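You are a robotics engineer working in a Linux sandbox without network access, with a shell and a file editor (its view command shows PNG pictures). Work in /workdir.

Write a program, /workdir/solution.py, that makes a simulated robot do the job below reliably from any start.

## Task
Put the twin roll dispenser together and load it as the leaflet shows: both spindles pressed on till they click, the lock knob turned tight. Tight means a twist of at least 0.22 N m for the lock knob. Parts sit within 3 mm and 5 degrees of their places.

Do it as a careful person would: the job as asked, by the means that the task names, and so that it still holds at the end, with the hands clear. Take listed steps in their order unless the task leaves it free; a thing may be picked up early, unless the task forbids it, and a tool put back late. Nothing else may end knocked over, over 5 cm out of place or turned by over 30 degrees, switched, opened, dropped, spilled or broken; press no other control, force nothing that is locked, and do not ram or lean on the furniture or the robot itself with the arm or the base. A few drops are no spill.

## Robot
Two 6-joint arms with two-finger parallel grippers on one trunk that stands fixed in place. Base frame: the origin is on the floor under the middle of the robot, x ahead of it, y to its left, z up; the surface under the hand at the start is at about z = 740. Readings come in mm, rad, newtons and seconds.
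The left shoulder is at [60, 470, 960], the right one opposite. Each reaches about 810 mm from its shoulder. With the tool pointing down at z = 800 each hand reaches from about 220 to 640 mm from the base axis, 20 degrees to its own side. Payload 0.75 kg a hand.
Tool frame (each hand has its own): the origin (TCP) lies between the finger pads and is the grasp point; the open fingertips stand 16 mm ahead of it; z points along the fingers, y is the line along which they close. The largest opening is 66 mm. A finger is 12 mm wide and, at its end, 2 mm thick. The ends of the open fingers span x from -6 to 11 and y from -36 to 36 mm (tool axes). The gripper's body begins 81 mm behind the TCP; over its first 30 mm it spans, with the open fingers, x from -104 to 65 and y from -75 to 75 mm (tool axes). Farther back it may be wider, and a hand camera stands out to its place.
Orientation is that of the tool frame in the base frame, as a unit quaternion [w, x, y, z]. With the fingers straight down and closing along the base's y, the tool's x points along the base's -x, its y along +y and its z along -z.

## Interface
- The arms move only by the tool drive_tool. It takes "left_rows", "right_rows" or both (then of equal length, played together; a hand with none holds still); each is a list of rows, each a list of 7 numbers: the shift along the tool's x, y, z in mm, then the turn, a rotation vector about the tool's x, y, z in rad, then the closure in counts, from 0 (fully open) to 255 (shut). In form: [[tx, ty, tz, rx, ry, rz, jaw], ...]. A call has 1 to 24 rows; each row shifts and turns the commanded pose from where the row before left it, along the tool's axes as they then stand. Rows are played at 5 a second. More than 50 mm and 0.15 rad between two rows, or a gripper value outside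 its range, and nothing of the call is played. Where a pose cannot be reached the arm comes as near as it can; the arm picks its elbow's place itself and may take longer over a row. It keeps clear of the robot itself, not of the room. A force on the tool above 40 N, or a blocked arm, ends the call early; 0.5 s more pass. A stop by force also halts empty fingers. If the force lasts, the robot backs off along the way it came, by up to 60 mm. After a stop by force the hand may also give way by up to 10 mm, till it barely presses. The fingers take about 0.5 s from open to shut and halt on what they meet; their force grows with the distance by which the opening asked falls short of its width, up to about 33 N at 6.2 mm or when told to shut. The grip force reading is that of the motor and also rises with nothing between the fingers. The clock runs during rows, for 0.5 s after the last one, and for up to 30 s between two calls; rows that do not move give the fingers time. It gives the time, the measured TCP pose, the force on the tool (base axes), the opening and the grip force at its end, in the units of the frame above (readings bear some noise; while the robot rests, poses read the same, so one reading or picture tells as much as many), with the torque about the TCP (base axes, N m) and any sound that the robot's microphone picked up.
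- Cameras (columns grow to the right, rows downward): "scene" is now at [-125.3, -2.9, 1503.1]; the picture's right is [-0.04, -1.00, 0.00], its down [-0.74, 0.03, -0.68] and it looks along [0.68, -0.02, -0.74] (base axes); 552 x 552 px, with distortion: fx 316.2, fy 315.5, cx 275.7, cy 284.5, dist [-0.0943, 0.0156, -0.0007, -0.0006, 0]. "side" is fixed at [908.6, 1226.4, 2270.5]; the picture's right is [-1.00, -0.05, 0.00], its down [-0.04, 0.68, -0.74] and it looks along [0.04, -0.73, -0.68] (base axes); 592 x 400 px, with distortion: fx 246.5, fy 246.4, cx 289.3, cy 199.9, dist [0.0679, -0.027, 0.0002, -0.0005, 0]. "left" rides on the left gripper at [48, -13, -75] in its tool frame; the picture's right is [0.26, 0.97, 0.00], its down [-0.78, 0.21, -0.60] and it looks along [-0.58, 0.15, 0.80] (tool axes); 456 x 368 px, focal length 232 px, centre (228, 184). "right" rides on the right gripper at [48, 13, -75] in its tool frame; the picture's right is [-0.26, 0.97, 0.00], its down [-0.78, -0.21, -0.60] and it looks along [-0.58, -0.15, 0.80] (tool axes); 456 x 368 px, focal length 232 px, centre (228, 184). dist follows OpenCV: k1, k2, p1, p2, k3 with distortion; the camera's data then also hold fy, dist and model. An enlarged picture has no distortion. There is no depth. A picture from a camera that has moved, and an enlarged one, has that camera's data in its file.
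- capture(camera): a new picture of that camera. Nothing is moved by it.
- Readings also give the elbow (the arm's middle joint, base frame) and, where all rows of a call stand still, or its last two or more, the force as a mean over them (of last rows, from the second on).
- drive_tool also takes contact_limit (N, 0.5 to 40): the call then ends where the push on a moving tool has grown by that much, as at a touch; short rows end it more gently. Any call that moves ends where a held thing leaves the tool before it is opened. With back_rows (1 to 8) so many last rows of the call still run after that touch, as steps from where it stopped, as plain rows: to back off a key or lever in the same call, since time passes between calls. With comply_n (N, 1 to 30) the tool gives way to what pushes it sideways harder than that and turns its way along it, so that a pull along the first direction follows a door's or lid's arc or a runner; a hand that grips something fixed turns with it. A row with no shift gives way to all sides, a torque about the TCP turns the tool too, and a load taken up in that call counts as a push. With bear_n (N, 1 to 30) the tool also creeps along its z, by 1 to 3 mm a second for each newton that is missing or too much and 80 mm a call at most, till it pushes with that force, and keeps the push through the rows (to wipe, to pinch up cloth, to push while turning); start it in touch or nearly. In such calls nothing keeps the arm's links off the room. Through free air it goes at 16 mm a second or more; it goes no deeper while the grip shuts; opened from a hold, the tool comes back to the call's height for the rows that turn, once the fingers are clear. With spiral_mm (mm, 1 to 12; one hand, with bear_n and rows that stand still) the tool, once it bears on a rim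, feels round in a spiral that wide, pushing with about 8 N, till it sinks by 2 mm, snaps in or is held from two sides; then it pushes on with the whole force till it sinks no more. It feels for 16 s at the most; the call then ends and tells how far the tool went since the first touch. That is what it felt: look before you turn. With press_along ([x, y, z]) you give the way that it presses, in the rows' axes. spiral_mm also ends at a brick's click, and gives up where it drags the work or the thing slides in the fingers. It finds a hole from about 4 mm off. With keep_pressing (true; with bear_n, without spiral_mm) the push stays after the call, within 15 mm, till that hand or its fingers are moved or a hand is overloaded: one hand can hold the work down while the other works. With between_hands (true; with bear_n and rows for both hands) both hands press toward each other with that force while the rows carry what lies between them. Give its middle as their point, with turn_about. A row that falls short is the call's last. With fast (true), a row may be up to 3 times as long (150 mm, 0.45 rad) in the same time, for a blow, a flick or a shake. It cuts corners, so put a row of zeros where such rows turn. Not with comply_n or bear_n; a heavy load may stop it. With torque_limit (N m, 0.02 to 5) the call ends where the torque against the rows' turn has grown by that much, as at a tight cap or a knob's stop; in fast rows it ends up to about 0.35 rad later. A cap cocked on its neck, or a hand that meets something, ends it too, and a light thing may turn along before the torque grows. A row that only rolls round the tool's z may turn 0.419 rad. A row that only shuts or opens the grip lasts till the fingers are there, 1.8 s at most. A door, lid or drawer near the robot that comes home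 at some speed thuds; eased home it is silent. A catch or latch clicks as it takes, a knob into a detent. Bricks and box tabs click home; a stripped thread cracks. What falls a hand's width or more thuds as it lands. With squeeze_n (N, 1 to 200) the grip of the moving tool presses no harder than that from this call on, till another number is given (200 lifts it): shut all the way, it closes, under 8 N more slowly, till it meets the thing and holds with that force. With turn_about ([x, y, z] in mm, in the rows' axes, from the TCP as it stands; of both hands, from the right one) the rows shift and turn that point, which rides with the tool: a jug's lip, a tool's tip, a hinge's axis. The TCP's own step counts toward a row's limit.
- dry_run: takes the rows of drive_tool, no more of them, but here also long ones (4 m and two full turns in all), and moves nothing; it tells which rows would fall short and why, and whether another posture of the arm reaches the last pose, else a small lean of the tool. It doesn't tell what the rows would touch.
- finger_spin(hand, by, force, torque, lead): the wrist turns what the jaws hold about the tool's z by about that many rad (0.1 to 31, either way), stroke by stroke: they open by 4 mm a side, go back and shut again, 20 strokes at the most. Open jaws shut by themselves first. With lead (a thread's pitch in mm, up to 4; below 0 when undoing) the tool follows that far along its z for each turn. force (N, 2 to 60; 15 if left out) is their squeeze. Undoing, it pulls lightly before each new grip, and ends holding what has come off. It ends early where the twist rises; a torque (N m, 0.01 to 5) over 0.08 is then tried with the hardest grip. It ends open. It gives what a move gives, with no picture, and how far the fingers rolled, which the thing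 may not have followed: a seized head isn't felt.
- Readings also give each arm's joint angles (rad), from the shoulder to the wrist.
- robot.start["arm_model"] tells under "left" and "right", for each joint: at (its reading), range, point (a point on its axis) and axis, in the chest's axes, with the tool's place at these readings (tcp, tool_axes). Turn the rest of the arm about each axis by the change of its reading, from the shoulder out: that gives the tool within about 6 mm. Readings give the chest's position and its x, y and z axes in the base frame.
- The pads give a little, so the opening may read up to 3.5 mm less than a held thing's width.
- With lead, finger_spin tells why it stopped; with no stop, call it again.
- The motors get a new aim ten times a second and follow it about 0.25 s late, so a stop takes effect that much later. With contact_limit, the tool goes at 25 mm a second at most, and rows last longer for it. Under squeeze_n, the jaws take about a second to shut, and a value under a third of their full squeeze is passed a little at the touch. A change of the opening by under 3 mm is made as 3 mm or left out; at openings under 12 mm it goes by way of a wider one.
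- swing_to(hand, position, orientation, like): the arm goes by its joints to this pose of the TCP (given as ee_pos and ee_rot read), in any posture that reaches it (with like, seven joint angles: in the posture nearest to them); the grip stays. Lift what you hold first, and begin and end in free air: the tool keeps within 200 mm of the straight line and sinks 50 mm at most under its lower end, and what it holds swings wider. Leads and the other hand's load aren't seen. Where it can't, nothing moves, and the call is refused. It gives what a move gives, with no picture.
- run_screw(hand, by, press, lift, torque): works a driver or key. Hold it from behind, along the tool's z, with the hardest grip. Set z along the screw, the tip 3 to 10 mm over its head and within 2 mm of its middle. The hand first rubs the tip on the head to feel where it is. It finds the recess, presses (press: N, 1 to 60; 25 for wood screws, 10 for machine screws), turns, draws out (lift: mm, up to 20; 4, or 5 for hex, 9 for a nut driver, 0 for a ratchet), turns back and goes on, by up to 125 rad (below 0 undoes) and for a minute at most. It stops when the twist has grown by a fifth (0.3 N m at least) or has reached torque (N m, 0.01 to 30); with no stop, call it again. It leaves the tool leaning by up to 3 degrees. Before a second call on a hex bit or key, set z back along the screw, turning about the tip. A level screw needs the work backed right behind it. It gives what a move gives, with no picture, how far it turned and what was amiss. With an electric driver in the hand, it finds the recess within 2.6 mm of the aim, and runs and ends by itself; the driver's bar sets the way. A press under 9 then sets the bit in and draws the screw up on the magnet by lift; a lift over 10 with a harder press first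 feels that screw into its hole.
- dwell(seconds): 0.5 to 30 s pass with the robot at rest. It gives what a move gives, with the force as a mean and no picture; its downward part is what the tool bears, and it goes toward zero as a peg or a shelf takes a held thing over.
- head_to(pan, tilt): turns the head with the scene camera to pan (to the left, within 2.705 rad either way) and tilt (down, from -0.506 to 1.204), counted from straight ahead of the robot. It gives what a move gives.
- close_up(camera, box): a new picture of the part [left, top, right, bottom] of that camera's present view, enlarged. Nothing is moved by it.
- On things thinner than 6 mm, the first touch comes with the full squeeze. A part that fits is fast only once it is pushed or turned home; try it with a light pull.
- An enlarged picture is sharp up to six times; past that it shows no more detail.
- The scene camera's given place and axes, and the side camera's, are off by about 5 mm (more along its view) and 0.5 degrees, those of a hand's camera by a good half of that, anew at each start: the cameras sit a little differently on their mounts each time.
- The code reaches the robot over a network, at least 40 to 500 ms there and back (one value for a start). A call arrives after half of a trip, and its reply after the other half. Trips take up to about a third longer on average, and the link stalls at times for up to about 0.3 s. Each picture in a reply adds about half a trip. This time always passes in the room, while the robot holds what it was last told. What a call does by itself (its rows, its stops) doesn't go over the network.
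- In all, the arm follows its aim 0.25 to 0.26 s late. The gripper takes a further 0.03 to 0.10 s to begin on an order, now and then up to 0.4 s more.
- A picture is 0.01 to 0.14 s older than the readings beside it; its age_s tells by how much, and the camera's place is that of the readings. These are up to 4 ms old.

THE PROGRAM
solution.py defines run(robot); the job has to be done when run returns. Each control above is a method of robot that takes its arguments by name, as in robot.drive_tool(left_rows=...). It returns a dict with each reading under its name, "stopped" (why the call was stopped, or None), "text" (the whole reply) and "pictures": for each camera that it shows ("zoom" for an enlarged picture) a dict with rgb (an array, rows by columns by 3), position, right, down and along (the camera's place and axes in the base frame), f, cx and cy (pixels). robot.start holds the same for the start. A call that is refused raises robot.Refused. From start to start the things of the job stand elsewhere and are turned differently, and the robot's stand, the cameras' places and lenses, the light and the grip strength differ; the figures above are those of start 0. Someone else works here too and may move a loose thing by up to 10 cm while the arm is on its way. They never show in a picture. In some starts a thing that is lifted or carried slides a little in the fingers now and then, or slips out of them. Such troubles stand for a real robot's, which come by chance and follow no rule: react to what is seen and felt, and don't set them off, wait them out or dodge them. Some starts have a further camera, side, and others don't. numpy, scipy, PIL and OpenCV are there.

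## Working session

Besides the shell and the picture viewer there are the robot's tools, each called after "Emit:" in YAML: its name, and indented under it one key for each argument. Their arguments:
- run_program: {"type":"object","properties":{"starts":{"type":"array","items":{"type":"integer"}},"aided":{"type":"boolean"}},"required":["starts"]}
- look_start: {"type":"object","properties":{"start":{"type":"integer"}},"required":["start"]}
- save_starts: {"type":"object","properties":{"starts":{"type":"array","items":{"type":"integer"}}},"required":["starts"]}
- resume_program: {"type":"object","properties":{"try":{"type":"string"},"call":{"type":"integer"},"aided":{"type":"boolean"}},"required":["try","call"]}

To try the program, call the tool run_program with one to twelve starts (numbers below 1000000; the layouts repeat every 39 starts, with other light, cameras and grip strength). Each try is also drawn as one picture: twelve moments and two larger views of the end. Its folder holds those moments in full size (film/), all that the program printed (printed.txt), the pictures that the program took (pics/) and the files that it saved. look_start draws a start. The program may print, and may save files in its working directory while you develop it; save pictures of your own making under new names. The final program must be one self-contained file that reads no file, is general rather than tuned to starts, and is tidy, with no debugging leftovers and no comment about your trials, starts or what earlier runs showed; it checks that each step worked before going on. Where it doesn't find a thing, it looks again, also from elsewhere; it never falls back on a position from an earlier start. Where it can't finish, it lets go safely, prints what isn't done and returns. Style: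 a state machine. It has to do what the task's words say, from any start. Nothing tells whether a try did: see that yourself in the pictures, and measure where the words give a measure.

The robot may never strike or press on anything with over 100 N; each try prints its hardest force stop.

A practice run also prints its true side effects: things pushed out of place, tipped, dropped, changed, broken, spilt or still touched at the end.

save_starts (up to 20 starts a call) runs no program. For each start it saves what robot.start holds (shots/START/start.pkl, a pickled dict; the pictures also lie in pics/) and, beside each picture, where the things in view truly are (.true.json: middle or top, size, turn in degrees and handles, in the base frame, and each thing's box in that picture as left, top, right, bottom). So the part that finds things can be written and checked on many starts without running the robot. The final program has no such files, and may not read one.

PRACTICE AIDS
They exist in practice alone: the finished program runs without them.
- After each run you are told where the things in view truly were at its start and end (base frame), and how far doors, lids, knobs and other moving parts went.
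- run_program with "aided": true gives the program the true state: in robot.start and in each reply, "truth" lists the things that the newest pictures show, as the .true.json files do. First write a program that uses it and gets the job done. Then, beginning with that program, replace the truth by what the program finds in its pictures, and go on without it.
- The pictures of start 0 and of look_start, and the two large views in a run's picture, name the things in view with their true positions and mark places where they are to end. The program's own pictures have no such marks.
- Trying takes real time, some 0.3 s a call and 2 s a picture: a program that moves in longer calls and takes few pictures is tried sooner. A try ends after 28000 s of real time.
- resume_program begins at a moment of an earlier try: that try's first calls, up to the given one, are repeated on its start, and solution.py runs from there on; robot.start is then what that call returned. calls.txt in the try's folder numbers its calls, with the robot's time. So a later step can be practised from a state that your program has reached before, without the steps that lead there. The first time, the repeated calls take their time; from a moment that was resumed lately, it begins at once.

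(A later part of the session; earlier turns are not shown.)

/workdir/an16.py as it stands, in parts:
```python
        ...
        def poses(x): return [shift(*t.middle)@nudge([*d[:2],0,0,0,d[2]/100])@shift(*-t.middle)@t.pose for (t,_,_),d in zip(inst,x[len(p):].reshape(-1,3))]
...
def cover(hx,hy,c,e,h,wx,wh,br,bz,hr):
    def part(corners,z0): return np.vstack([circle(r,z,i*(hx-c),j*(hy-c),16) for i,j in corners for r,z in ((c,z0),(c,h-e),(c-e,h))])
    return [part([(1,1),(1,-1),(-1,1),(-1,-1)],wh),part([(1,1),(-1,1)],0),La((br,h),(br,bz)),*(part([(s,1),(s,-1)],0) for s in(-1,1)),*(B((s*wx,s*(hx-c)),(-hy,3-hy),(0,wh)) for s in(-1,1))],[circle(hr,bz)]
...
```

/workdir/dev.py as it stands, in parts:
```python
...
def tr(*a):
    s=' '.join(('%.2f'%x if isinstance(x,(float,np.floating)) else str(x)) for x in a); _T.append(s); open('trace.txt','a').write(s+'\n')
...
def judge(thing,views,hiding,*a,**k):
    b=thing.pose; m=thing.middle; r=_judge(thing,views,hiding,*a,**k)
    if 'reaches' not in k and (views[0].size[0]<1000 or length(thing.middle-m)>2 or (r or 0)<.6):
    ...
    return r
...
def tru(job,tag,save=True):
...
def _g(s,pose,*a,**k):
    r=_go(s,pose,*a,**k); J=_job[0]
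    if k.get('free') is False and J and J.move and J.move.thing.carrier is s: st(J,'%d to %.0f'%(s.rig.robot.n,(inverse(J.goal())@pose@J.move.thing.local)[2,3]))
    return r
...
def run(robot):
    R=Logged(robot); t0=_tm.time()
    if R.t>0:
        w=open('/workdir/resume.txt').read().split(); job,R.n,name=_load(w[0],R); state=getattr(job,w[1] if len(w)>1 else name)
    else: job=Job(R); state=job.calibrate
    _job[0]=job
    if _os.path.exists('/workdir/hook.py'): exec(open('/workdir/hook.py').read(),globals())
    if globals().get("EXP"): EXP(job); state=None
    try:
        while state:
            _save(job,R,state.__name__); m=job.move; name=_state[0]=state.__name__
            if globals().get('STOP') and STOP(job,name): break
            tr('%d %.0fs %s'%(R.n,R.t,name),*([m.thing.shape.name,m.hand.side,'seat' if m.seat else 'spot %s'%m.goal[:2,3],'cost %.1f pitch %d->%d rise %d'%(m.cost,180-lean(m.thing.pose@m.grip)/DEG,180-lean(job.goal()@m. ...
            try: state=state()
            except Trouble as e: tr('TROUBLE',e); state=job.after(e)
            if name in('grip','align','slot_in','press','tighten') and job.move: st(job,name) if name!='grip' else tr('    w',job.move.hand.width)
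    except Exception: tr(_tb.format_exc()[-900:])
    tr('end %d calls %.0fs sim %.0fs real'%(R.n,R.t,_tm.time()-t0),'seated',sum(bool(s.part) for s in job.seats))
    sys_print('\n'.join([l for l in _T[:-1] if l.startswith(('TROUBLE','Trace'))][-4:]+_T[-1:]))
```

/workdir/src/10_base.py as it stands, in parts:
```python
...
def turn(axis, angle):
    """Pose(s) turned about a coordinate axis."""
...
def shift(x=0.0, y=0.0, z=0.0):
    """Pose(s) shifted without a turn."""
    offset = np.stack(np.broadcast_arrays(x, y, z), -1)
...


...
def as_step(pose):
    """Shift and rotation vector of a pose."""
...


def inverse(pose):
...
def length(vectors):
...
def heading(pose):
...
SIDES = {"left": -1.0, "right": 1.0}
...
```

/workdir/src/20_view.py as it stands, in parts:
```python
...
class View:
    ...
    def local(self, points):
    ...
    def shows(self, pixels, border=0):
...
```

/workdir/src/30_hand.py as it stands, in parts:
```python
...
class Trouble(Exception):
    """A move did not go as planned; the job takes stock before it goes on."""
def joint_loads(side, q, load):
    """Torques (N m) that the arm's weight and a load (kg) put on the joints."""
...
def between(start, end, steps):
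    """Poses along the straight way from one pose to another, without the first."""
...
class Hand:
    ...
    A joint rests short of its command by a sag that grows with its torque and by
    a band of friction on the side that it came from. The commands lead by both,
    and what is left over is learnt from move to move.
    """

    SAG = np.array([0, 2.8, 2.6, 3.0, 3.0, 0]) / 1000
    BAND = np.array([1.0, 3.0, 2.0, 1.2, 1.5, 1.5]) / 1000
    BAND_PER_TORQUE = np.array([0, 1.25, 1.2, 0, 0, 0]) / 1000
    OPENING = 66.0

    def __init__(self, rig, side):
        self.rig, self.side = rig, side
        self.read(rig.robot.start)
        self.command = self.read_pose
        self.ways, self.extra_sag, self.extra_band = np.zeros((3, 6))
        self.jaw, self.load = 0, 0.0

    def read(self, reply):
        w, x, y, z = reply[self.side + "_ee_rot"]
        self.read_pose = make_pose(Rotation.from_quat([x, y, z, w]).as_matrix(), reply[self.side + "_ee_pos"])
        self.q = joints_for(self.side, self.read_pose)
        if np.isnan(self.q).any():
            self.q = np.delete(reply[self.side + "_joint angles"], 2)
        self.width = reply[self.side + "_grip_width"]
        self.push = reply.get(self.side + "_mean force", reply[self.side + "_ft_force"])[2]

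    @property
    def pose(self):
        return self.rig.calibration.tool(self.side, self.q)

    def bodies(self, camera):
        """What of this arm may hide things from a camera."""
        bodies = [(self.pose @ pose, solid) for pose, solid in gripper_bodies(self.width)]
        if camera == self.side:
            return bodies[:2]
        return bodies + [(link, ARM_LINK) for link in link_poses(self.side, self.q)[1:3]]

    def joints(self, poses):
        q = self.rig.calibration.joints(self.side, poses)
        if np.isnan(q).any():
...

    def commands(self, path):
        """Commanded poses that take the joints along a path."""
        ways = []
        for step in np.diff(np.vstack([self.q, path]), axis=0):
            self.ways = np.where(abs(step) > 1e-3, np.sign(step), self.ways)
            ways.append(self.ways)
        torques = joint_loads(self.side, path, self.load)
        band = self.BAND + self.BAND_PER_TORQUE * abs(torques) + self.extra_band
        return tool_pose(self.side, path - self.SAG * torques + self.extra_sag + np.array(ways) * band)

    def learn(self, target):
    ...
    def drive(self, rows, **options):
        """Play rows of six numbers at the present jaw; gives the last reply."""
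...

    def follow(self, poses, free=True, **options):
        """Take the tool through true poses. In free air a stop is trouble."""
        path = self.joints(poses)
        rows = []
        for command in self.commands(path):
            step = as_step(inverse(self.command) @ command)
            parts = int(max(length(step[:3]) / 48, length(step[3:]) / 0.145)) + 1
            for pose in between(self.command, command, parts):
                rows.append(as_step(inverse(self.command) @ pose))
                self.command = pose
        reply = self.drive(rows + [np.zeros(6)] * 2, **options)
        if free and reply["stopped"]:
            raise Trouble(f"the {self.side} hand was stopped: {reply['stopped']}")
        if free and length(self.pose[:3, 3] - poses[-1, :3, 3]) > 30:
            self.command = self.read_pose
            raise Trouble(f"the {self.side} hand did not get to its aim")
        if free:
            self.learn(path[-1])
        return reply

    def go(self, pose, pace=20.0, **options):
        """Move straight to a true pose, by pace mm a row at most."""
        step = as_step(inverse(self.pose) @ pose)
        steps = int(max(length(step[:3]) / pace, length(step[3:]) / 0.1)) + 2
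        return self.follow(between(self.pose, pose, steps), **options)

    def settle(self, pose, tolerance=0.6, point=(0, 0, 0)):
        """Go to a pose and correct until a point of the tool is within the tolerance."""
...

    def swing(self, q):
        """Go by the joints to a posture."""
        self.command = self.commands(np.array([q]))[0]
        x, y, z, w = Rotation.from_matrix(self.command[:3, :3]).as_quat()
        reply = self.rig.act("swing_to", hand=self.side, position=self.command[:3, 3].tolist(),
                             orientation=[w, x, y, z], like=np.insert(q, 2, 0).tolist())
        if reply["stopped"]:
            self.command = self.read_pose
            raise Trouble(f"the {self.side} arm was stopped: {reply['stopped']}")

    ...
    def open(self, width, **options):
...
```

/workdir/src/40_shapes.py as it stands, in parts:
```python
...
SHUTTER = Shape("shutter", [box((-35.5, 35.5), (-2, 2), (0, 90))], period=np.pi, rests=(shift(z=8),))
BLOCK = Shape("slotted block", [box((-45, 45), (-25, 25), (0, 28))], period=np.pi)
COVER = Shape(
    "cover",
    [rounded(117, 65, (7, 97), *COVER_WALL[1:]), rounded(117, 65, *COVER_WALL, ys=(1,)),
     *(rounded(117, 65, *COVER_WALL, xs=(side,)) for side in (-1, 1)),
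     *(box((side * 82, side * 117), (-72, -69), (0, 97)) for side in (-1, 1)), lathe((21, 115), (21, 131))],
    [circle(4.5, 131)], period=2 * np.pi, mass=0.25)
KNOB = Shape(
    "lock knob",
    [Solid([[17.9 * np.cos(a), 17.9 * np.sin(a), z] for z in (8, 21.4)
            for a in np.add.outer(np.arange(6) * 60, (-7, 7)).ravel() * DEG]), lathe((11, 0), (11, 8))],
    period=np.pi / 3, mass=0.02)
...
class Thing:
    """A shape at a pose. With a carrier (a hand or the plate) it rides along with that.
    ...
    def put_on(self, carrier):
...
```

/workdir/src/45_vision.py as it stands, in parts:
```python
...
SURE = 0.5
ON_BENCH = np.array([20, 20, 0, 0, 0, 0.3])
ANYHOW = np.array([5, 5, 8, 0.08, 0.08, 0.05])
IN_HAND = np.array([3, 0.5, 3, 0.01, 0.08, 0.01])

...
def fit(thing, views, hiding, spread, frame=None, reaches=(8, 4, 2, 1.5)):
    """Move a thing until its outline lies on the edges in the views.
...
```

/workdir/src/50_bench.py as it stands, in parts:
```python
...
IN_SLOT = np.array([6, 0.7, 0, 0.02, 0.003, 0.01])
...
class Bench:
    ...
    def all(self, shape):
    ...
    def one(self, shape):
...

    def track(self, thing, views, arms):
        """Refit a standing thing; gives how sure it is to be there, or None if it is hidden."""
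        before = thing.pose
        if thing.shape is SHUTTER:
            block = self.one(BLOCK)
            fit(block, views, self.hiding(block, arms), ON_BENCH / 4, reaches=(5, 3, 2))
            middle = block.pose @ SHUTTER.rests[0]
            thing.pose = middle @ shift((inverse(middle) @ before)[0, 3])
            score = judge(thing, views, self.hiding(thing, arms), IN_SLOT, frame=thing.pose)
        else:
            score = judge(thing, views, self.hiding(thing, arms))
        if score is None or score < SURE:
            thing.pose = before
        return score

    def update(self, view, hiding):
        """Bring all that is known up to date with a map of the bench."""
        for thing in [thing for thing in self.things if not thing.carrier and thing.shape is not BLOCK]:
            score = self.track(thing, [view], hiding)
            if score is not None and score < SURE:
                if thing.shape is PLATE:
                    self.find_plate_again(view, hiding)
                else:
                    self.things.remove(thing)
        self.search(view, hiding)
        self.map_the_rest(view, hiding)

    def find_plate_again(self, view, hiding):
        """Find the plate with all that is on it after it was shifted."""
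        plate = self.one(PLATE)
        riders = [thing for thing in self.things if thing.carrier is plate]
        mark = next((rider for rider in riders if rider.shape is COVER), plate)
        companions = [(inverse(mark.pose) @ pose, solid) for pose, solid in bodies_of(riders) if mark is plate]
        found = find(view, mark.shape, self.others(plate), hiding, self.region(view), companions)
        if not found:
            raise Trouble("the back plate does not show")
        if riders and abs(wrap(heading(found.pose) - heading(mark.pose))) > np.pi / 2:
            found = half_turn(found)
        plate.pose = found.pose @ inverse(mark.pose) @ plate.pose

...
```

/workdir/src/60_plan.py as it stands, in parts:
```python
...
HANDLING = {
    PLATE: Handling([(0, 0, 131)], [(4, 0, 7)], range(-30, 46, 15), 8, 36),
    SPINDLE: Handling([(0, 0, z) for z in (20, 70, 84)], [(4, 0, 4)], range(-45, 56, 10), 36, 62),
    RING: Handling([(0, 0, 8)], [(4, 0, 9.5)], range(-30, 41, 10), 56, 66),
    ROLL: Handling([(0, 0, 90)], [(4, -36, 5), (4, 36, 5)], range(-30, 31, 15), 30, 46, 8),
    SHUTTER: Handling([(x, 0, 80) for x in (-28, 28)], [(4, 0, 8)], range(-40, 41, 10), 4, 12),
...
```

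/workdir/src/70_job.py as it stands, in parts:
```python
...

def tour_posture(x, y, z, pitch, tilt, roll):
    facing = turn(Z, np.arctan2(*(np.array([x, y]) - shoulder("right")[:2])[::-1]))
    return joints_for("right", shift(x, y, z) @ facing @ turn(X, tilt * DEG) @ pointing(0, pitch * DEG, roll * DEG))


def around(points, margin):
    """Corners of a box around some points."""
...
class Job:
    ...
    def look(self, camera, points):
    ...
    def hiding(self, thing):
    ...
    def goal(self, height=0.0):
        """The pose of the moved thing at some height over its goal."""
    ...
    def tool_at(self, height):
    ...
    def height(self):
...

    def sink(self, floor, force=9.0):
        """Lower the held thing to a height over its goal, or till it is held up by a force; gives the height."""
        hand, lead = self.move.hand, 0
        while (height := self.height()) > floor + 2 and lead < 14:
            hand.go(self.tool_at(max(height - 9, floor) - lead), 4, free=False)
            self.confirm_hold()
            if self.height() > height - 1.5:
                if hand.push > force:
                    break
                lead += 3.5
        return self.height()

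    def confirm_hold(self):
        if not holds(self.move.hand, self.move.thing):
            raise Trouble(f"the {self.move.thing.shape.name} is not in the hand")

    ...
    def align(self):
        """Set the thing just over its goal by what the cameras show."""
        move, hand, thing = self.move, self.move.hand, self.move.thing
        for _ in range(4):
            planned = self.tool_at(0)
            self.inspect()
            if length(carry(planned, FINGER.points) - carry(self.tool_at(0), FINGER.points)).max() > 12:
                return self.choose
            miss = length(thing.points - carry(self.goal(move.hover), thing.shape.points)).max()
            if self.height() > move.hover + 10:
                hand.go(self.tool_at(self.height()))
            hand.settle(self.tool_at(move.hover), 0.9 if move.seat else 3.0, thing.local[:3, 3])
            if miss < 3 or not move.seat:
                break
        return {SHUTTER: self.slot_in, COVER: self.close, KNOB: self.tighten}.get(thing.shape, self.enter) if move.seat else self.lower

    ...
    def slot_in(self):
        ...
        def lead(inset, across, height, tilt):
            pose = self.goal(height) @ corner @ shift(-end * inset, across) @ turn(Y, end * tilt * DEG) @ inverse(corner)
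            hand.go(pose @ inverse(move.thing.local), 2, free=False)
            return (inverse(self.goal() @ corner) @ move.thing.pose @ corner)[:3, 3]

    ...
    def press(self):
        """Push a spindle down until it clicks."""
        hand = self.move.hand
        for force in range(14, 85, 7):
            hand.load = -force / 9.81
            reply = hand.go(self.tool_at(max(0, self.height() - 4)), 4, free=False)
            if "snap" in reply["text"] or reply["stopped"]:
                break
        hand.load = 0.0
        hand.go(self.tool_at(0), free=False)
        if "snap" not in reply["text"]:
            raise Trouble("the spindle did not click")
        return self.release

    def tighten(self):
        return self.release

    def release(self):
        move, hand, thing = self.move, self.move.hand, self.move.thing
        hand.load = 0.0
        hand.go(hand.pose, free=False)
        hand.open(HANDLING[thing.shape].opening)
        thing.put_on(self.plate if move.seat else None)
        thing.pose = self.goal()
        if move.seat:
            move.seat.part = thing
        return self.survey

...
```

```bash
cd /workdir; cat runs/039_start12/trace.txt | cut -c1-200
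```

```text
    421 to 9 rel [ 0.6 -0.2  8.6] [-0.  -0.3 -0.2] F [-1.04, -0.65, 1.4] w 34.90
    422 to 5 rel [ 0.4 -0.2  7.6] [-0.  -0.3 -0.2] F [-1.48, -1.86, 9.33] w 34.90
roll 4.25 got 4.24 T [0.08, 0.36, 0.04] F [-3.0, -3.5, 3.8] z 901.61 w 34.90 t 710.20
    true r [2.  0.  7.8] tilt 0 yaw -93.00 plate [361.0, -88.0, 811.0] -90.00 0
roll -5.24 got -5.23 T [-0.12, 0.06, -0.01] F [2.6, 2.9, 0.9] z 899.17 w 46.10 t 715.70
shut z 904.24 34.20 miss [0.48 0.2  1.72] 6.66
roll 5.25 got 5.25 T [-0.1, 0.12, -0.03] F [2.3, 2.2, -1.2] z 904.28 w 34.20 t 724.10
    true r [2.  0.  6.8] tilt 0 yaw -34.00 plate [362.0, -87.0, 812.0] 56.00 0
roll -5.24 got -5.23 T [-0.15, 0.02, -0.01] F [3.1, 4.6, -0.9] z 908.01 w 46.40 t 729.60
shut z 901.59 34.60 miss [ 0.44 -0.21  0.11] 5.61
roll 5.24 got 5.24 T [-0.09, 0.13, 0.02] F [5.6, 7.0, 0.4] z 900.77 w 34.60 t 741.00
    true r [2.  0.  5.8] tilt 0 yaw 27.00 plate [360.0, -88.0, 811.0] 56.00 0
roll -5.24 got -5.23 T [0.05, 0.03, -0.03] F [1.5, 0.4, -2.6] z 901.35 w 46.40 t 746.20
shut z 899.46 34.90 miss [-0.41 -0.46 -0.98] 4.57
roll 5.23 got 5.22 T [-0.15, 0.15, 0.09] F [-0.7, 0.7, 1.6] z 898.46 w 34.90 t 758.40
    true r [2.  0.  4.8] tilt 0 yaw 88.00 plate [361.0, -87.0, 811.0] 56.00 0
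roll -5.24 got -5.22 T [-0.06, -0.04, 0.02] F [-0.1, -0.4, -0.3] z 898.44 w 45.80 t 763.90
shut z 899.20 34.60 miss [ 0.68  0.16 -0.19] 3.53
roll 5.23 got 5.22 T [0.11, -0.08, 0.11] F [-3.7, -4.9, 0.1] z 898.37 w 34.60 t 776.10
    true r [2.  0.  3.8] tilt 0 yaw 149.00 plate [361.0, -87.0, 811.0] 56.00 0
roll -5.24 got -5.23 T [-0.1, 0.06, -0.03] F [0.9, 0.8, 1.1] z 898.62 w 46.40 t 781.60
shut z 898.12 34.60 miss [ 0.4  -0.35 -0.24] 2.49
roll 5.23 got 5.22 T [-0.22, -0.32, 0.06] F [3.9, 5.5, 0.7] z 897.41 w 34.60 t 789.50
    true r [2.  0.  2.8] tilt 0 yaw -150.00 plate [360.0, -89.0, 811.0] 55.00 0
roll -5.24 got -5.23 T [-0.11, 0.1, 0.0] F [2.7, 3.8, -1.3] z 898.60 w 46.40 t 795.00
shut z 897.42 34.60 miss [ 0.71 -0.55  0.1 ] 1.45
roll 5.23 got 5.22 T [-0.03, 0.15, 0.07] F [-2.6, -3.7, -0.1] z 896.28 w 34.60 t 803.40
    true r [2.  0.  1.8] tilt 0 yaw -89.00 plate [360.0, -88.0, 811.0] 55.00 0
roll -5.24 got -5.22 T [-0.15, 0.04, 0.0] F [1.1, 2.2, 1.6] z 897.01 w 46.40 t 808.60
shut z 895.37 34.60 miss [ 0.06 -0.13 -0.91] 0.41
roll 5.23 got 5.22 T [0.08, 0.24, 0.06] F [1.4, 1.0, 2.5] z 894.07 w 34.60 t 819.40
    true r [2.  0.  0.8] tilt 0 yaw -28.00 plate [361.0, -87.0, 811.0] 55.00 0
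roll -5.24 got -5.23 T [0.06, -0.08, 0.0] F [-1.1, -1.2, -0.3] z 892.55 w 46.40 t 824.60
shut z 895.00 34.60 miss [-0.13 -0.5  -0.24] -0.62
roll 5.24 got 5.23 T [0.09, 0.02, 0.1] F [1.8, 3.1, -1.2] z 895.04 w 34.60 t 834.00
    true r [2.  0.  0.8] tilt 0 yaw 32.00 plate [360.0, -87.0, 811.0] 160.00 0
roll -5.24 got -5.23 T [-0.13, 0.09, 0.0] F [5.9, 7.4, -0.9] z 896.65 w 46.40 t 839.50
shut z 895.06 34.60 miss [ 0.25 -0.44  0.86] -1.66
   ! 492 stopped in row 2 (right hand): the torque grew by the amount asked; the commanded pose is now the measured one stopped in row 2 (right hand): the torque grew by the amount asked; the commande
roll 5.23 got 0.14 T [-0.05, 0.19, -0.11] F [0.7, 2.3, 0.6] z 894.97 w 34.60 t 843.10
    true r [2.  0.  0.8] tilt 0 yaw 31.00 plate [359.0, -87.0, 811.0] 152.00 0
roll 0.06 got 0.01 T [0.09, -0.02, 0.11] F [1.3, 2.7, 0.8] z 894.99 w 34.60 t 844.70
    true r [2.  0.  0.8] tilt 0 yaw 29.00 plate [359.0, -87.0, 811.0] 152.00 0
roll 0.06 got 0.06 T [0.22, -0.14, 0.2] F [0.5, 0.4, -0.9] z 894.95 w 34.60 t 846.40
    true r [2.  0.  0.8] tilt 0 yaw 26.00 plate [359.0, -87.0, 811.0] 152.00 0
roll 0.06 got 0.06 T [0.29, -0.16, 0.22] F [-1.9, -2.1, -1.9] z 894.97 w 34.60 t 848.00
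    true r [2.  0.  0.8] tilt 0 yaw 23.00 plate [359.0, -87.0, 811.0] 152.00 0
roll 0.06 got 0.06 T [-0.32, 0.16, 0.19] F [4.4, 6.0, 4.5] z 894.83 w 34.60 t 849.60
    true r [2.  0.  0.8] tilt 0 yaw 20.00 plate [359.0, -87.0, 811.0] 152.00 0
roll 0.06 got 0.06 T [-0.04, 0.12, 0.29] F [0.3, 0.2, -0.1] z 895.06 w 34.60 t 851.20
    true r [2.  0.  0.8] tilt 0 yaw 16.00 plate [359.0, -87.0, 811.0] 152.00 0
roll 0.06 got 0.05 T [-0.11, 0.12, 0.31] F [1.2, 1.4, 2.1] z 895.04 w 34.60 t 852.80
    true r [2.  0.  0.8] tilt 0 yaw 13.00 plate [359.0, -87.0, 811.0] 152.00 0
end 505 calls 853s sim 138s real seated 8
```

```bash
cd /workdir; grep -n "^49[0-4]" runs/039_start12/calls.txt | cut -c1-150; cat > hook.py <<'E'
def EXP(job):
    m=job.move; h=m.hand; th=m.thing; R=job.rig.robot
    h.read(R.start); h.command=h.read_pose; h.jaw=255
    h.go(shift(z=-4)@h.pose,2,free=False)
    for k in range(22):
        a=.07;q=h.q[5]
        r=h.drive([[0,0,0,0,0,a]]+[np.zeros(6)]*2)
        tr('roll got',h.q[5]-q,'T',r[h.side+'_wrist_torque'],'F',r[h.side+'_ft_force'],'z',h.pose[2,3],'w',h.width)
        if k%2: tru(job,'r',0)
E
./rs 36 419 tighten
```

```text
490:490 840.9 s drive_tool
491:491 842.1 s drive_tool
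492:492 843.1 s drive_tool
493:493 843.2 s close_up
494:494 844.7 s drive_tool
/workdir/runs/036_start12/snap_419_tighten.pkl tighten
```

Emit:
resume_program:
  try: "039_start12"
  call: 492
  aided: true

```text
start 12: the program ran to its end; ended at 876 s after 34 calls; force stops 0; side effects: dp knob is still touched; picture: runs/040_start12/film.png
truly, at the start (base frame, mm): back plate middle [494.0, -78.0, 811.0], turned -89.0 degrees; dispenser cover middle [511.0, -462.0, 805.0], turned -79.0 degrees; shutter middle [364.0, -320.0, 793.0], turned -88.0 degrees; brake ring middle [288.0, 151.0, 745.0], turned -76.0 degrees; pink toilet roll middle [447.0, 161.0, 789.0], turned 165.0 degrees; brake ring middle [338.0, -5.0, 745.0], turned 23.0 degrees; pink toilet roll middle [401.0, 340.0, 789.0], turned 94.0 degrees; lock knob middle [287.0, -318.0, 751.0], turned -95.0 degrees; roll spindle middle [332.0, -136.0, 758.0], turned 168.0 degrees; roll spindle middle [582.0, 329.0, 758.0], turned -162.0 degrees; slotted block middle [364.0, -320.0, 754.0], turned -88.0 degrees
truly, at the end (base frame, mm): back plate middle [360.0, -83.0, 811.0], turned 95.0 degrees; dispenser cover middle [360.0, -84.0, 809.0], turned 95.0 degrees; lock knob middle [360.0, -83.0, 886.0], turned -52.0 degrees; slotted block middle [363.0, -320.0, 754.0], turned -87.0 degrees; dispenser leaflet middle [758.0, -55.0, 873.0], turned -105.0 degrees
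end 453 calls 876s sim 46s real seated 8
```

```bash
cd /workdir; cat runs/040_start12/trace.txt | cut -c1-130
```

```text
    420 to -5 rel [-1.4 -3.2 -1.2] [-1.1  0.3 48.1] F [0.7, 1.66, 3.29] w 34.60
roll got 0.04 T [-0.2, 0.08, 0.11] F [1.7, 1.5, 3.8] z 894.69 w 34.60
roll got 0.06 T [-0.17, 0.03, 0.12] F [-0.2, 0.5, 1.5] z 894.77 w 34.60
    true r [0.  0.  0.8] tilt 0 yaw 25.00 plate [359.0, -86.0, 811.0] 152.00 0
roll got 0.07 T [-0.11, 0.03, 0.18] F [0.1, 0.5, 1.8] z 894.75 w 34.60
roll got 0.07 T [-0.09, 0.08, 0.23] F [0.0, 0.5, 2.0] z 894.73 w 34.60
    true r [0.  0.  0.8] tilt 0 yaw 17.00 plate [359.0, -86.0, 811.0] 152.00 0
roll got 0.06 T [-0.06, 0.03, 0.26] F [0.0, -0.4, 1.2] z 894.73 w 34.60
roll got 0.06 T [-0.04, 0.05, 0.34] F [0.0, -0.5, 0.1] z 894.71 w 34.60
    true r [0.  0.  0.8] tilt 0 yaw 10.00 plate [359.0, -86.0, 811.0] 152.00 0
roll got 0.08 T [-0.17, -0.05, 0.3] F [0.6, -1.3, 0.6] z 894.68 w 34.60
roll got 0.07 T [-0.1, -0.06, 0.26] F [1.5, -0.2, 0.5] z 894.72 w 34.60
    true r [0.  0.  0.8] tilt 0 yaw 2.00 plate [359.0, -86.0, 811.0] 144.00 0
roll got 0.06 T [-0.2, 0.24, 0.29] F [2.1, 2.0, 1.2] z 894.69 w 34.60
roll got 0.07 T [-0.22, -0.06, 0.34] F [0.7, 1.6, 3.2] z 894.63 w 34.60
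    true r [0.  0.  0.8] tilt 0 yaw -5.00 plate [360.0, -85.0, 811.0] 138.00 0
roll got 0.07 T [-0.04, 0.09, 0.27] F [1.7, 1.2, 1.5] z 894.61 w 34.60
roll got 0.06 T [0.17, -0.21, 0.35] F [-1.2, -2.8, -0.7] z 894.63 w 34.60
    true r [0.  0.  0.8] tilt 0 yaw -13.00 plate [359.0, -85.0, 811.0] 131.00 0
roll got 0.07 T [-0.05, 0.05, 0.26] F [0.4, -1.6, 0.5] z 894.64 w 34.60
roll got 0.07 T [-0.03, 0.06, 0.3] F [0.5, -1.4, -0.4] z 894.62 w 34.60
    true r [0.  0.  0.8] tilt 0 yaw -21.00 plate [360.0, -84.0, 811.0] 124.00 0
roll got 0.07 T [-0.03, 0.11, 0.3] F [-0.4, -0.9, 0.2] z 894.60 w 34.60
roll got 0.08 T [-0.03, 0.13, 0.23] F [0.2, -0.8, 0.6] z 894.60 w 34.60
    true r [0.  0.  0.8] tilt 0 yaw -29.00 plate [360.0, -84.0, 811.0] 116.00 0
roll got 0.07 T [-0.13, -0.04, 0.29] F [0.6, 0.4, -0.1] z 894.64 w 34.60
roll got 0.07 T [-0.02, 0.11, 0.31] F [-0.1, -0.4, 0.8] z 894.62 w 34.60
    true r [0.  0.  0.8] tilt 0 yaw -36.00 plate [360.0, -84.0, 811.0] 109.00 0
roll got 0.07 T [0.01, 0.06, 0.28] F [-0.8, -1.5, 0.3] z 894.64 w 34.60
roll got 0.07 T [-0.02, 0.1, 0.33] F [0.6, 0.2, 0.2] z 894.59 w 34.60
    true r [0.  0.  0.8] tilt 0 yaw -44.00 plate [360.0, -84.0, 811.0] 102.00 0
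roll got 0.06 T [-0.12, -0.12, 0.4] F [1.3, 2.0, 1.1] z 894.64 w 34.60
roll got 0.08 T [0.06, 0.0, 0.34] F [1.5, 0.6, -1.3] z 894.85 w 34.60
    true r [0.  0.  0.8] tilt 0 yaw -52.00 plate [360.0, -83.0, 811.0] 95.00 0
end 453 calls 876s sim 46s real seated 8
```

```bash
cd /workdir; python3 - <<'E'
def edit(p):
    global s,path
    path=p; s=open(p).read()
def rep(a,b,new):
    global s
    i=s.index(a); j=s.index(b,i); s=s[:i]+new+s[j:]
def sub(a,b):
    global s
    assert s.count(a)==1,(a,s.count(a)); s=s.replace(a,b)
def done(): open(path,'w').write(s)
import inspect
open('ed.py','w').write('''def edit(p):
    global s,path
    import glob
    path=glob.glob('/workdir/src/%s*'%p)[0] if p[0].isdigit() else p; s=open(path).read()
def rep(a,b,new):
    global s
    assert s.count(a)==1,(a,s.count(a))
    i=s.index(a); j=s.index(b,i) if b else len(s); s=s[:i]+new+s[j:]; open(path,'w').write(s)
def sub(a,b):
    global s
    assert s.count(a)==1,(a,s.count(a)); s=s.replace(a,b); open(path,'w').write(s)
''')
E
python3 - <<'E'
from ed import *
edit('30')
sub('''    OPENING = 66.0
''','''    OPENING = 66.0
    ROLL_RANGE = 2.7
''')
sub('''_ft_force"])[2]
''','''_ft_force"])[2]
        self.twist = reply[self.side + "_wrist_torque"][2]
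''')
sub('''    def bodies(self, camera):''','''    @property
    def rolled(self):
        """How far the wrist is turned about the tool's z axis."""
        return SIDES[self.side] * self.q[5]

    def bodies(self, camera):''')
sub('''    def swing(self, q):''','''    def bear_down(self, force):
        """Push down on what is held until the force shows."""
        rest = self.pose
        for depth in range(6, 30, 4):
            if self.push < force:
                self.go(shift(z=-depth) @ rest, free=False)

    def roll(self, angle, pace, **options):
        """Turn the wrist alone, by pace rad a row at most."""
        rows = int(abs(angle) / pace) + 1
        self.command = self.command @ turn(Z, angle)
        return self.drive([[0, 0, 0, 0, 0, angle / rows]] * rows + [np.zeros(6)] * 2, **options)

    def swing(self, q):''')
edit('50')
rep('''        before = thing.pose
        if thing.shape is SHUTTER:''','''    def update(self''','''        before = thing.pose
        if thing.shape is SHUTTER:
            block = self.one(BLOCK)
            fit(block, views, self.hiding(block, arms), ON_BENCH / 4, reaches=(5, 3, 2))
            middle = block.pose @ SHUTTER.rests[0]
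            thing.pose = middle @ shift((inverse(middle) @ before)[0, 3])
            score = judge(thing, views, self.hiding(thing, arms), IN_SLOT, frame=thing.pose)
        else:
            mark = self.mark(thing)
            seen = Thing(mark.shape, mark.pose)
            score = judge(seen, views, self.hiding(mark, arms))
            thing.pose = seen.pose @ inverse(mark.pose) @ before
        if score is None or score < SURE:
            thing.pose = before
        return score

''')
sub('''    def track(self, thing''','''    def mark(self, thing):
        """What shows best where a thing stands: the cover once it is on the plate, else the thing itself."""
        return next((cover for cover in self.all(COVER) if cover.carrier is thing), thing)

    def track(self, thing''')
sub('''        mark = next((rider for rider in riders if rider.shape is COVER), plate)
''','''        mark = self.mark(plate)
''')
edit('70')
sub("KNOB: self.tighten}","KNOB: self.thread}")
rep("    def tighten(self):","    def release(self):",'''    def thread(self):
        """Turn the wrist back as far as it goes and set the knob on the post."""
        move, hand = self.move, self.move.hand
        move.goal = move.goal @ turn(Z, hand.ROLL_RANGE + hand.rolled)
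        hand.go(self.tool_at(move.hover) @ turn(Z, (hand.ROLL_RANGE + hand.rolled) / 2))
        hand.settle(self.tool_at(move.hover), 0.9, move.thing.local[:3, 3])
        self.sink(2, 6)
        self.strokes = 0
        return self.screw

    def screw(self):
        """Turn the knob by one stroke, pushing so that the dispenser does not turn along."""
        hand = self.move.hand
        hand.bear_down(12)
        if hand.roll(hand.ROLL_RANGE - hand.rolled, 0.24, torque_limit=0.15)["stopped"]:
            hand.bear_down(22)
            for _ in range(min(14, int((hand.ROLL_RANGE - hand.rolled) / 0.08))):
                hand.roll(0.08, 0.1)
                if hand.twist > TIGHT:
                    return self.release
        self.strokes += 1
        if self.strokes > 12:
            raise Trouble("the lock knob does not get tight")
        return self.regrip

    def regrip(self):
        """Let the knob go, turn the wrist back, see that the knob stays on the post and take it again."""
        hand, knob = self.move.hand, self.move.thing
        hand.go(hand.pose, free=False)
        hand.open(HANDLING[KNOB].opening)
        knob.put_on(self.plate)
        hand.roll(-KNOB.period * int((hand.ROLL_RANGE + 0.1 + hand.rolled) / KNOB.period), 0.41)
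        knob.pose = shift(*knob.pose[:3, 3]) @ turn(Z, heading(knob.pose))
        views = self.look(hand.side, around(knob.points, 10))
        if (judge(knob, views, hand.bodies(hand.side), ON_POST) or 0) < SURE:
            raise Trouble("the lock knob does not stay on the post")
        hand.settle(shift(*knob.pose[:3, 3] + (0, 0, 23)) @ turn(Z, heading(hand.pose)) @ turn(X, np.pi), 1.0)
        hand.open(0)
        self.confirm_hold()
        knob.put_on(hand)
        return self.screw

''')
sub('''def tour_posture(''','''# The twist reading at which the knob counts as tight: the 0.22 N m asked for, the wrist's friction and a margin.
TIGHT = 0.42


def tour_posture(''')
edit('45')
sub('''IN_HAND =''','''ON_POST = np.array([2, 2, 2, 0, 0, 0.1])
IN_HAND =''')
edit('dev.py')
sub("'press','tighten')","'press','screw','regrip')")
sub("'w',h.width)\ndef near","'w',h.width,*(['Tz',h.twist] if m.thing.shape is KNOB else []))\ndef near")
E
cat > hook.py <<'E'
def STOP(job,name):
    if name in('regrip','release') and job.move.thing.shape is KNOB: tru(job,'k',0)
E
./rs 36 395 survey
```

```text
/workdir/runs/036_start12/snap_395_survey.pkl survey
```

Emit:
resume_program:
  try: "036_start12"
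  call: 395
  aided: true

```text
start 12: the program ran to its end; ended at 828 s after 160 calls; force stops 0; side effects: none; picture: runs/041_start12/film.png
truly, at the start (base frame, mm): back plate middle [494.0, -78.0, 811.0], turned -89.0 degrees; dispenser cover middle [511.0, -462.0, 805.0], turned -79.0 degrees; shutter middle [364.0, -320.0, 793.0], turned -88.0 degrees; brake ring middle [288.0, 151.0, 745.0], turned -76.0 degrees; pink toilet roll middle [447.0, 161.0, 789.0], turned 165.0 degrees; brake ring middle [338.0, -5.0, 745.0], turned 23.0 degrees; pink toilet roll middle [401.0, 340.0, 789.0], turned 94.0 degrees; lock knob middle [287.0, -318.0, 751.0], turned -95.0 degrees; roll spindle middle [332.0, -136.0, 758.0], turned 168.0 degrees; roll spindle middle [582.0, 329.0, 758.0], turned -162.0 degrees; slotted block middle [364.0, -320.0, 754.0], turned -88.0 degrees
truly, at the end (base frame, mm): back plate middle [357.0, -91.0, 811.0], turned -90.0 degrees; dispenser cover middle [357.0, -91.0, 809.0], turned -91.0 degrees; shutter middle [295.0, -137.0, 789.0], turned -90.0 degrees; pink toilet roll middle [360.0, -27.0, 803.0], turned 124.0 degrees; lock knob middle [394.0, -88.0, 873.0], turned 44.0 degrees
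TROUBLE a part is missing
TROUBLE a part is missing
TROUBLE a part is missing
TROUBLE a part is missing
end 555 calls 827s sim 167s real seated 8
```

```bash
cd /workdir; cat runs/041_start12/trace.txt | cut -c1-150 | grep -v " to -\?[0-9]* rel" 
```

```text
395 659s survey
   fit cover ['s'] 0.97 [-0.68  2.34  0.  ] [0.   0.   0.03]
402 669s check
   fit cover ['s'] 0.98 [ 0.05 -0.04  0.  ] [ 0.    0.   -0.01]
   fit cover ['s'] 0.98 [-1.07  0.13  1.35] [-0.15 -0.1  -0.1 ]
403 669s choose
403 669s approach lock knob right seat cost 0.1 pitch 0->0 rise 0
   fit lock knob ['r'] 0.70 [ 0.48 -0.7   0.  ] [ 0.    0.   -0.82]
406 680s grip
    w 34.90
411 688s transport
413 698s align
   fit cover ['r', 's'] 0.87 [-0.22 -0.01  0.  ] [ 0.    0.   -0.06]
   fit lock knob ['r', 's'] 0.75 [-0.17  0.49  0.88] [0.78 1.26 0.01]
   fit cover ['r', 's'] 0.90 [-0.24  0.05  0.  ] [ 0.    0.   -0.04]
   fit lock knob ['r', 's'] 0.75 [-0.1  -0.16 -0.58] [-0.66 -1.   -0.01]
    align rel [ 0.3  0.7 14.3] [-0.1 -0.4  0.1] F [-4.69, -6.69, -0.96] w 34.90 Tz 0.05
421 706s thread
427 717s screw
   ! 432 stopped in row 8 (right hand): the torque grew by the amount asked; the commanded pose is now the measured one stopped in row 8 (right hand):
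    screw rel [29.9 13.4 -3.6] [   3.5    8.  -163.3] F [2.02, -3.63, 14.71] w 34.60 Tz 0.04
    true k [31.  -9.   0.8] tilt 39 yaw 57.00 plate [361.0, -82.0, 811.0] -90.00 0
453 752s regrip
   fit lock knob ['r'] 0.20 [ 4.34  0.34 -2.35] [0.   0.   3.21]
TROUBLE the lock knob does not stay on the post
    regrip rel [32.6 16.5 -5.4] [  -0.    -0.  -160.5] F [0.19, 0.42, -1.67] w 46.40 Tz -0.05
457 757s recover
458 759s survey
   fit cover ['s'] 0.97 [-4.13 -2.92  0.  ] [ 0.    0.   -0.31]
465 769s check
465 769s choose
465 769s search
TROUBLE a part is missing
465 769s recover
466 772s survey
470 772s check
470 772s choose
470 772s search
TROUBLE a part is missing
470 772s recover
471 775s survey
475 775s check
475 775s choose
475 775s search
TROUBLE a part is missing
475 775s recover
476 778s survey
480 778s check
480 778s choose
480 778s search
TROUBLE a part is missing
480 778s recover
481 782s survey
485 782s check
485 782s choose
485 782s search
TROUBLE a part is missing
485 782s recover
486 785s survey
490 785s check
490 785s choose
490 785s search
TROUBLE a part is missing
490 785s recover
491 788s survey
495 788s check
495 788s choose
495 788s search
TROUBLE a part is missing
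495 788s recover
496 791s survey
500 791s check
500 791s choose
500 791s search
TROUBLE a part is missing
500 791s recover
501 794s survey
505 794s check
505 794s choose
505 794s search
TROUBLE a part is missing
505 794s recover
506 798s survey
510 798s check
510 798s choose
510 798s search
TROUBLE a part is missing
510 798s recover
511 801s survey
515 801s check
515 801s choose
515 801s search
TROUBLE a part is missing
515 801s recover
516 804s survey
520 804s check
520 804s choose
520 804s search
TROUBLE a part is missing
520 804s recover
521 807s survey
525 807s check
525 807s choose
525 807s search
TROUBLE a part is missing
525 807s recover
526 811s survey
530 811s check
530 811s choose
530 811s search
TROUBLE a part is missing
530 811s recover
531 814s survey
535 814s check
535 814s choose
535 814s search
TROUBLE a part is missing
535 814s recover
536 818s survey
540 818s check
540 818s choose
540 818s search
TROUBLE a part is missing
540 818s recover
541 821s survey
545 821s check
545 821s choose
545 821s search
TROUBLE a part is missing
545 821s recover
546 824s survey
550 824s check
550 824s choose
550 824s search
TROUBLE a part is missing
550 824s recover
551 827s survey
555 827s check
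555 827s choose
555 827s search
TROUBLE a part is missing
555 827s give_up
end 555 calls 827s sim 167s real seated 8
```

```bash
cd /workdir; sed -n '/thread/,/regrip/p' runs/041_start12/trace.txt | cut -c1-150; sed -n '/^42[1-9] \|^43[0-9] /p' runs/041_start12/calls.log | cut -c1-140
```

```text
421 706s thread
    425 to 8 rel [-0.1  1.  10.7] [0.1 0.  0.2] F [1.13, 1.35, 2.35] w 34.90 Tz 0.02
    426 to 2 rel [0.5 2.6 7.6] [ 0.5 -0.1  0.2] F [0.73, 0.94, 9.21] w 34.90 Tz -0.01
    427 to 2 rel [0.6 3.  7.6] [ 0.6 -0.   0. ] F [1.94, 2.12, 9.64] w 34.90 Tz -0.03
427 717s screw
    428 to 2 rel [0.5 3.6 7.6] [ 0.9 -0.1 -0. ] F [-0.95, -0.47, 8.62] w 34.90 Tz -0.02
    429 to -2 rel [1.7 6.5 6.4] [ 1.8 -0.1 -0.2] F [1.02, 1.51, 11.27] w 34.90 Tz -0.03
    430 to -6 rel [2.6 8.7 5.1] [ 2.4 -0.3 -0.2] F [0.68, 0.28, 10.66] w 34.90 Tz 0.00
    431 to -10 rel [3.4 9.9 3.5] [ 3.  -0.4 -0. ] F [3.61, 2.6, 12.58] w 34.90 Tz -0.04
   ! 432 stopped in row 8 (right hand): the torque grew by the amount asked; the commanded pose is now the measured one stopped in row 8 (right hand):
    433 to -6 rel [15.5 10.3 -0.2] [  2.9   2.6 -98.8] F [1.8, 1.43, 0.91] w 34.60 Tz 0.01
    434 to -10 rel [16.5 11.5 -0.3] [  3.4   2.8 -98.8] F [1.87, 1.12, 5.3] w 34.60 Tz 0.01
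    435 to -14 rel [16.5 12.  -0.3] [  3.4   3.2 -98.7] F [1.92, 1.95, 9.99] w 34.60 Tz 0.04
    436 to -18 rel [16.5 13.  -0.1] [  3.9   3.6 -98.8] F [0.59, 0.13, 11.61] w 34.60 Tz 0.03
    437 to -22 rel [16.7 14.1 -0.4] [  4.2   3.9 -98.7] F [-1.02, -2.49, 12.49] w 34.60 Tz 0.03
    438 to -26 rel [17.5 15.7 -0.5] [  4.7   4.1 -98.6] F [-1.39, -2.61, 17.5] w 34.60 Tz 0.01
    screw rel [29.9 13.4 -3.6] [   3.5    8.  -163.3] F [2.02, -3.63, 14.71] w 34.60 Tz 0.04
    true k [31.  -9.   0.8] tilt 39 yaw 57.00 plate [361.0, -82.0, 811.0] -90.00 0
453 752s regrip
421 705.6 drive_tool right {} p[367.1, -88.3, 909.1] F[-4.5, -6.4, -0.9] w34.9 g24.0  
422 708.0 drive_tool right {} p[366.3, -87.0, 907.1] F[0.5, 2.2, 0.6] w34.9 g23.9  
423 710.5 drive_tool right {} p[366.1, -87.4, 907.0] F[1.3, 2.1, 0.8] w34.9 g24.2  
424 711.9 drive_tool right {} p[366.8, -86.8, 911.4] F[-4.9, -5.1, -1.2] w34.9 g23.6  
425 713.7 drive_tool right {} p[366.9, -86.2, 905.2] F[1.2, 1.5, 2.8] w34.9 g23.8  
426 715.5 drive_tool right {} p[368.0, -85.2, 902.1] F[1.2, 1.0, 10.2] w34.9 g24.3  
427 717.2 drive_tool right {} p[368.2, -84.9, 902.0] F[0.9, 1.5, 9.0] w34.9 g23.7  
428 718.6 drive_tool right {} p[368.4, -84.4, 902.0] F[-1.3, -1.1, 8.8] w34.9 g23.7  
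429 720.1 drive_tool right {} p[370.5, -82.7, 900.7] F[1.2, 3.0, 10.7] w34.9 g23.5  
430 721.5 drive_tool right {} p[372.1, -81.3, 899.4] F[-0.9, -1.5, 10.5] w34.9 g23.6  
431 723.0 drive_tool right {} p[373.2, -80.7, 897.7] F[4.0, 4.2, 12.3] w34.9 g23.9  
432 725.9 drive_tool right {'torque_limit': 0.15} p[380.4, -89.8, 894.3] F[-1.9, -1.4, 1.0] w34.6 g22.8 stopped in row 8 (right hand): the t
433 727.4 drive_tool right {} p[382.8, -87.8, 894.2] F[2.5, 1.6, 0.3] w34.6 g23.1  
434 728.8 drive_tool right {} p[384.0, -87.3, 894.0] F[0.7, 0.3, 4.2] w34.6 g22.3  
435 730.2 drive_tool right {} p[384.2, -87.0, 893.9] F[1.6, 2.6, 9.6] w34.6 g23.3  
436 731.7 drive_tool right {} p[384.5, -86.2, 894.0] F[1.1, -0.3, 11.8] w34.6 g22.9  
437 733.3 drive_tool right {} p[385.1, -85.4, 893.7] F[-1.3, -2.2, 14.1] w34.6 g22.9  
438 734.9 drive_tool right {} p[386.4, -84.5, 893.6] F[0.2, -2.1, 16.9] w34.6 g23.2  
439 736.1 drive_tool right {} p[387.5, -85.0, 893.0] F[-1.6, -4.6, 14.4] w34.6 g22.9  
```

```bash
cd /workdir; python3 - <<'E'
from ed import *
edit('30')
sub('''    def commands(self, path):
        """Commanded poses that take the joints along a path."""''','''    def commands(self, path, push=0.0):
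        """Commanded poses that take the joints along a path, with some downward push (N) to spare."""''')
sub("torques = joint_loads(self.side, path, self.load)","torques = joint_loads(self.side, path, self.load - push / 9.81)")
rep('''    def follow(self, poses''','''    def go(self''','''    def follow(self, poses, push=None):
        """Take the tool through true poses: with a push where it may touch, else through free air."""
        path = self.joints(poses)
        rows = []
        for command in self.commands(path, push or 0.0):
            step = as_step(inverse(self.command) @ command)
            parts = int(max(length(step[:3]) / 48, length(step[3:]) / 0.145)) + 1
            for pose in between(self.command, command, parts):
                rows.append(as_step(inverse(self.command) @ pose))
                self.command = pose
        reply = self.drive(rows + [np.zeros(6)] * 2)
        if push is None:
            if reply["stopped"]:
                raise Trouble(f"the {self.side} hand was stopped: {reply['stopped']}")
            if length(self.pose[:3, 3] - poses[-1, :3, 3]) > 30:
                self.command = self.read_pose
                raise Trouble(f"the {self.side} hand did not get to its aim")
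            self.learn(path[-1])
        return reply

''')
sub("def go(self, pose, pace=20.0, **options):","def go(self, pose, pace=20.0, push=None):")
sub("between(self.pose, pose, steps), **options)","between(self.pose, pose, steps), push)")
rep('''    def bear_down(self''','''    def roll(self''','''    def bear_down(self, force):
        """Push down on what is held until the force shows."""
        rest = shift(z=-2) @ self.pose
        for push in range(force, force + 30, 6):
            if self.force < force:
                self.go(rest, push=push)

''')
sub("self.push = reply","self.force = reply")
edit('70')
rep("    def sink(self, floor","    def confirm_hold",'''    def sink(self, floor, force=9.0, step=9.0):
        """Lower the held thing to a height over its goal, or till it is held up by a force; gives the height."""
        hand, push = self.move.hand, 0
        while (height := self.height()) > floor + 2 and push < 25:
            hand.go(self.tool_at(max(height - step, floor)), 4, push)
            self.confirm_hold()
            if self.height() > height - 1:
                if hand.force > force:
                    break
                push, step = push + 5, min(step, 5)
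        return self.height()

''')
sub("inverse(move.thing.local), 2, free=False)","inverse(move.thing.local), 2, push=0)")
rep("        for force in range(14, 85, 7):","        if \"snap\" not in",'''        for push in range(14, 85, 7):
            reply = hand.go(self.tool_at(max(0, self.height() - 4)), 4, push)
            if "snap" in reply["text"] or reply["stopped"]:
                break
        hand.go(self.tool_at(0), push=0)
''')
rep("    def thread(self):","    def screw(self):",'''    def thread(self):
        """Set the knob on the post with the wrist turned back, and see that a first stroke draws it on."""
        move, hand, knob = self.move, self.move.hand, self.move.thing
        hand.roll(-hand.ROLL_RANGE - hand.rolled, 0.41)
        move.goal = move.goal @ turn(Z, heading(knob.pose) - heading(self.goal()))
        hand.settle(self.tool_at(move.seat.mouth + 3), 0.6, knob.local[:3, 3])
        touch = self.sink(0, 5, 3)
        hand.roll(hand.ROLL_RANGE - hand.rolled, 0.24, torque_limit=0.15)
        if not 0.4 < touch - self.height() < 2.5:
            hand.go(shift(z=10) @ hand.pose, push=0)
            raise Trouble("the lock knob does not catch the thread")
        self.strokes = 0
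        return self.regrip

''')
sub("        hand.go(hand.pose, free=False)\n        hand.open(HANDLING[KNOB]","        hand.go(hand.pose, push=0)\n        hand.open(HANDLING[KNOB]")
sub("hand.go(hand.pose, free=False)","hand.go(hand.pose, push=0)")
edit('dev.py')
sub("if k.get('free') is False and","if (len(a)>1 or k.get('push') is not None) and")
sub("'%d to %.0f'%(s.rig.robot.n,","'%d p%d to %.0f'%(s.rig.robot.n,a[1] if len(a)>1 else k['push'],")
sub("'press','screw'","'press','thread','screw'")
E
grep -n "free" src/70_job.py src/30_hand.py
cat > hook.py <<'E'
def STOP(job,name):
    if name in('regrip','release') and job.move.thing.shape is KNOB: tru(job,'k',0)
    return name=='recover'
E
./rs 41 421 thread
```

```text
src/70_job.py:71:        """Take a hand and what it holds over everything to a pose, or as low over it as is free."""
src/30_hand.py:111:        """Take the tool through true poses: with a push where it may touch, else through free air."""
/workdir/runs/041_start12/snap_421_thread.pkl thread
```

Emit:
resume_program:
  try: "041_start12"
  call: 421
  aided: true

```text
start 12: the program ran to its end; ended at 725 s after 11 calls; force stops 0; side effects: dp knob is still touched; picture: runs/042_start12/film.png
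truly, at the start (base frame, mm): back plate middle [494.0, -78.0, 811.0], turned -89.0 degrees; dispenser cover middle [511.0, -462.0, 805.0], turned -79.0 degrees; shutter middle [364.0, -320.0, 793.0], turned -88.0 degrees; brake ring middle [288.0, 151.0, 745.0], turned -76.0 degrees; pink toilet roll middle [447.0, 161.0, 789.0], turned 165.0 degrees; brake ring middle [338.0, -5.0, 745.0], turned 23.0 degrees; pink toilet roll middle [401.0, 340.0, 789.0], turned 94.0 degrees; lock knob middle [287.0, -318.0, 751.0], turned -95.0 degrees; roll spindle middle [332.0, -136.0, 758.0], turned 168.0 degrees; roll spindle middle [582.0, 329.0, 758.0], turned -162.0 degrees; slotted block middle [364.0, -320.0, 754.0], turned -88.0 degrees
truly, at the end (base frame, mm): back plate middle [361.0, -88.0, 811.0], turned -90.0 degrees; dispenser cover middle [361.0, -88.0, 809.0], turned -90.0 degrees; shutter middle [299.0, -134.0, 789.0], turned -90.0 degrees; pink toilet roll middle [363.0, -24.0, 803.0], turned 124.0 degrees; lock knob middle [365.0, -88.0, 903.0], turned -100.0 degrees; slotted block middle [363.0, -320.0, 754.0], turned -87.0 degrees; dispenser leaflet middle [758.0, -55.0, 873.0], turned -105.0 degrees
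TROUBLE the lock knob does not catch the thread
end 432 calls 725s sim 16s real seated 8
```

```bash
cd /workdir; cat runs/042_start12/trace.txt | cut -c1-150 
```

```text
421 706s thread
    428 p0 to 9 rel [0.8 1.  8.7] [ 0.5 -0.   0.2] F [0.9, 0.92, 2.31] w 34.90 Tz 0.00
    429 p0 to 6 rel [0.6 1.3 7.7] [0.6 0.1 0.3] F [-1.88, -2.36, 7.24] w 34.90 Tz 0.00
    432 p0 to 18 rel [ 4.8  0.8 16.1] [ 0.2 -0.9 50. ] F [0.31, 0.23, -3.77] w 34.90 Tz 0.01
TROUBLE the lock knob does not catch the thread
    thread rel [ 4.8  0.8 16.1] [ 0.2 -0.9 50. ] F [0.31, 0.23, -3.77] w 34.90 Tz 0.01
end 432 calls 725s sim 16s real seated 8
```

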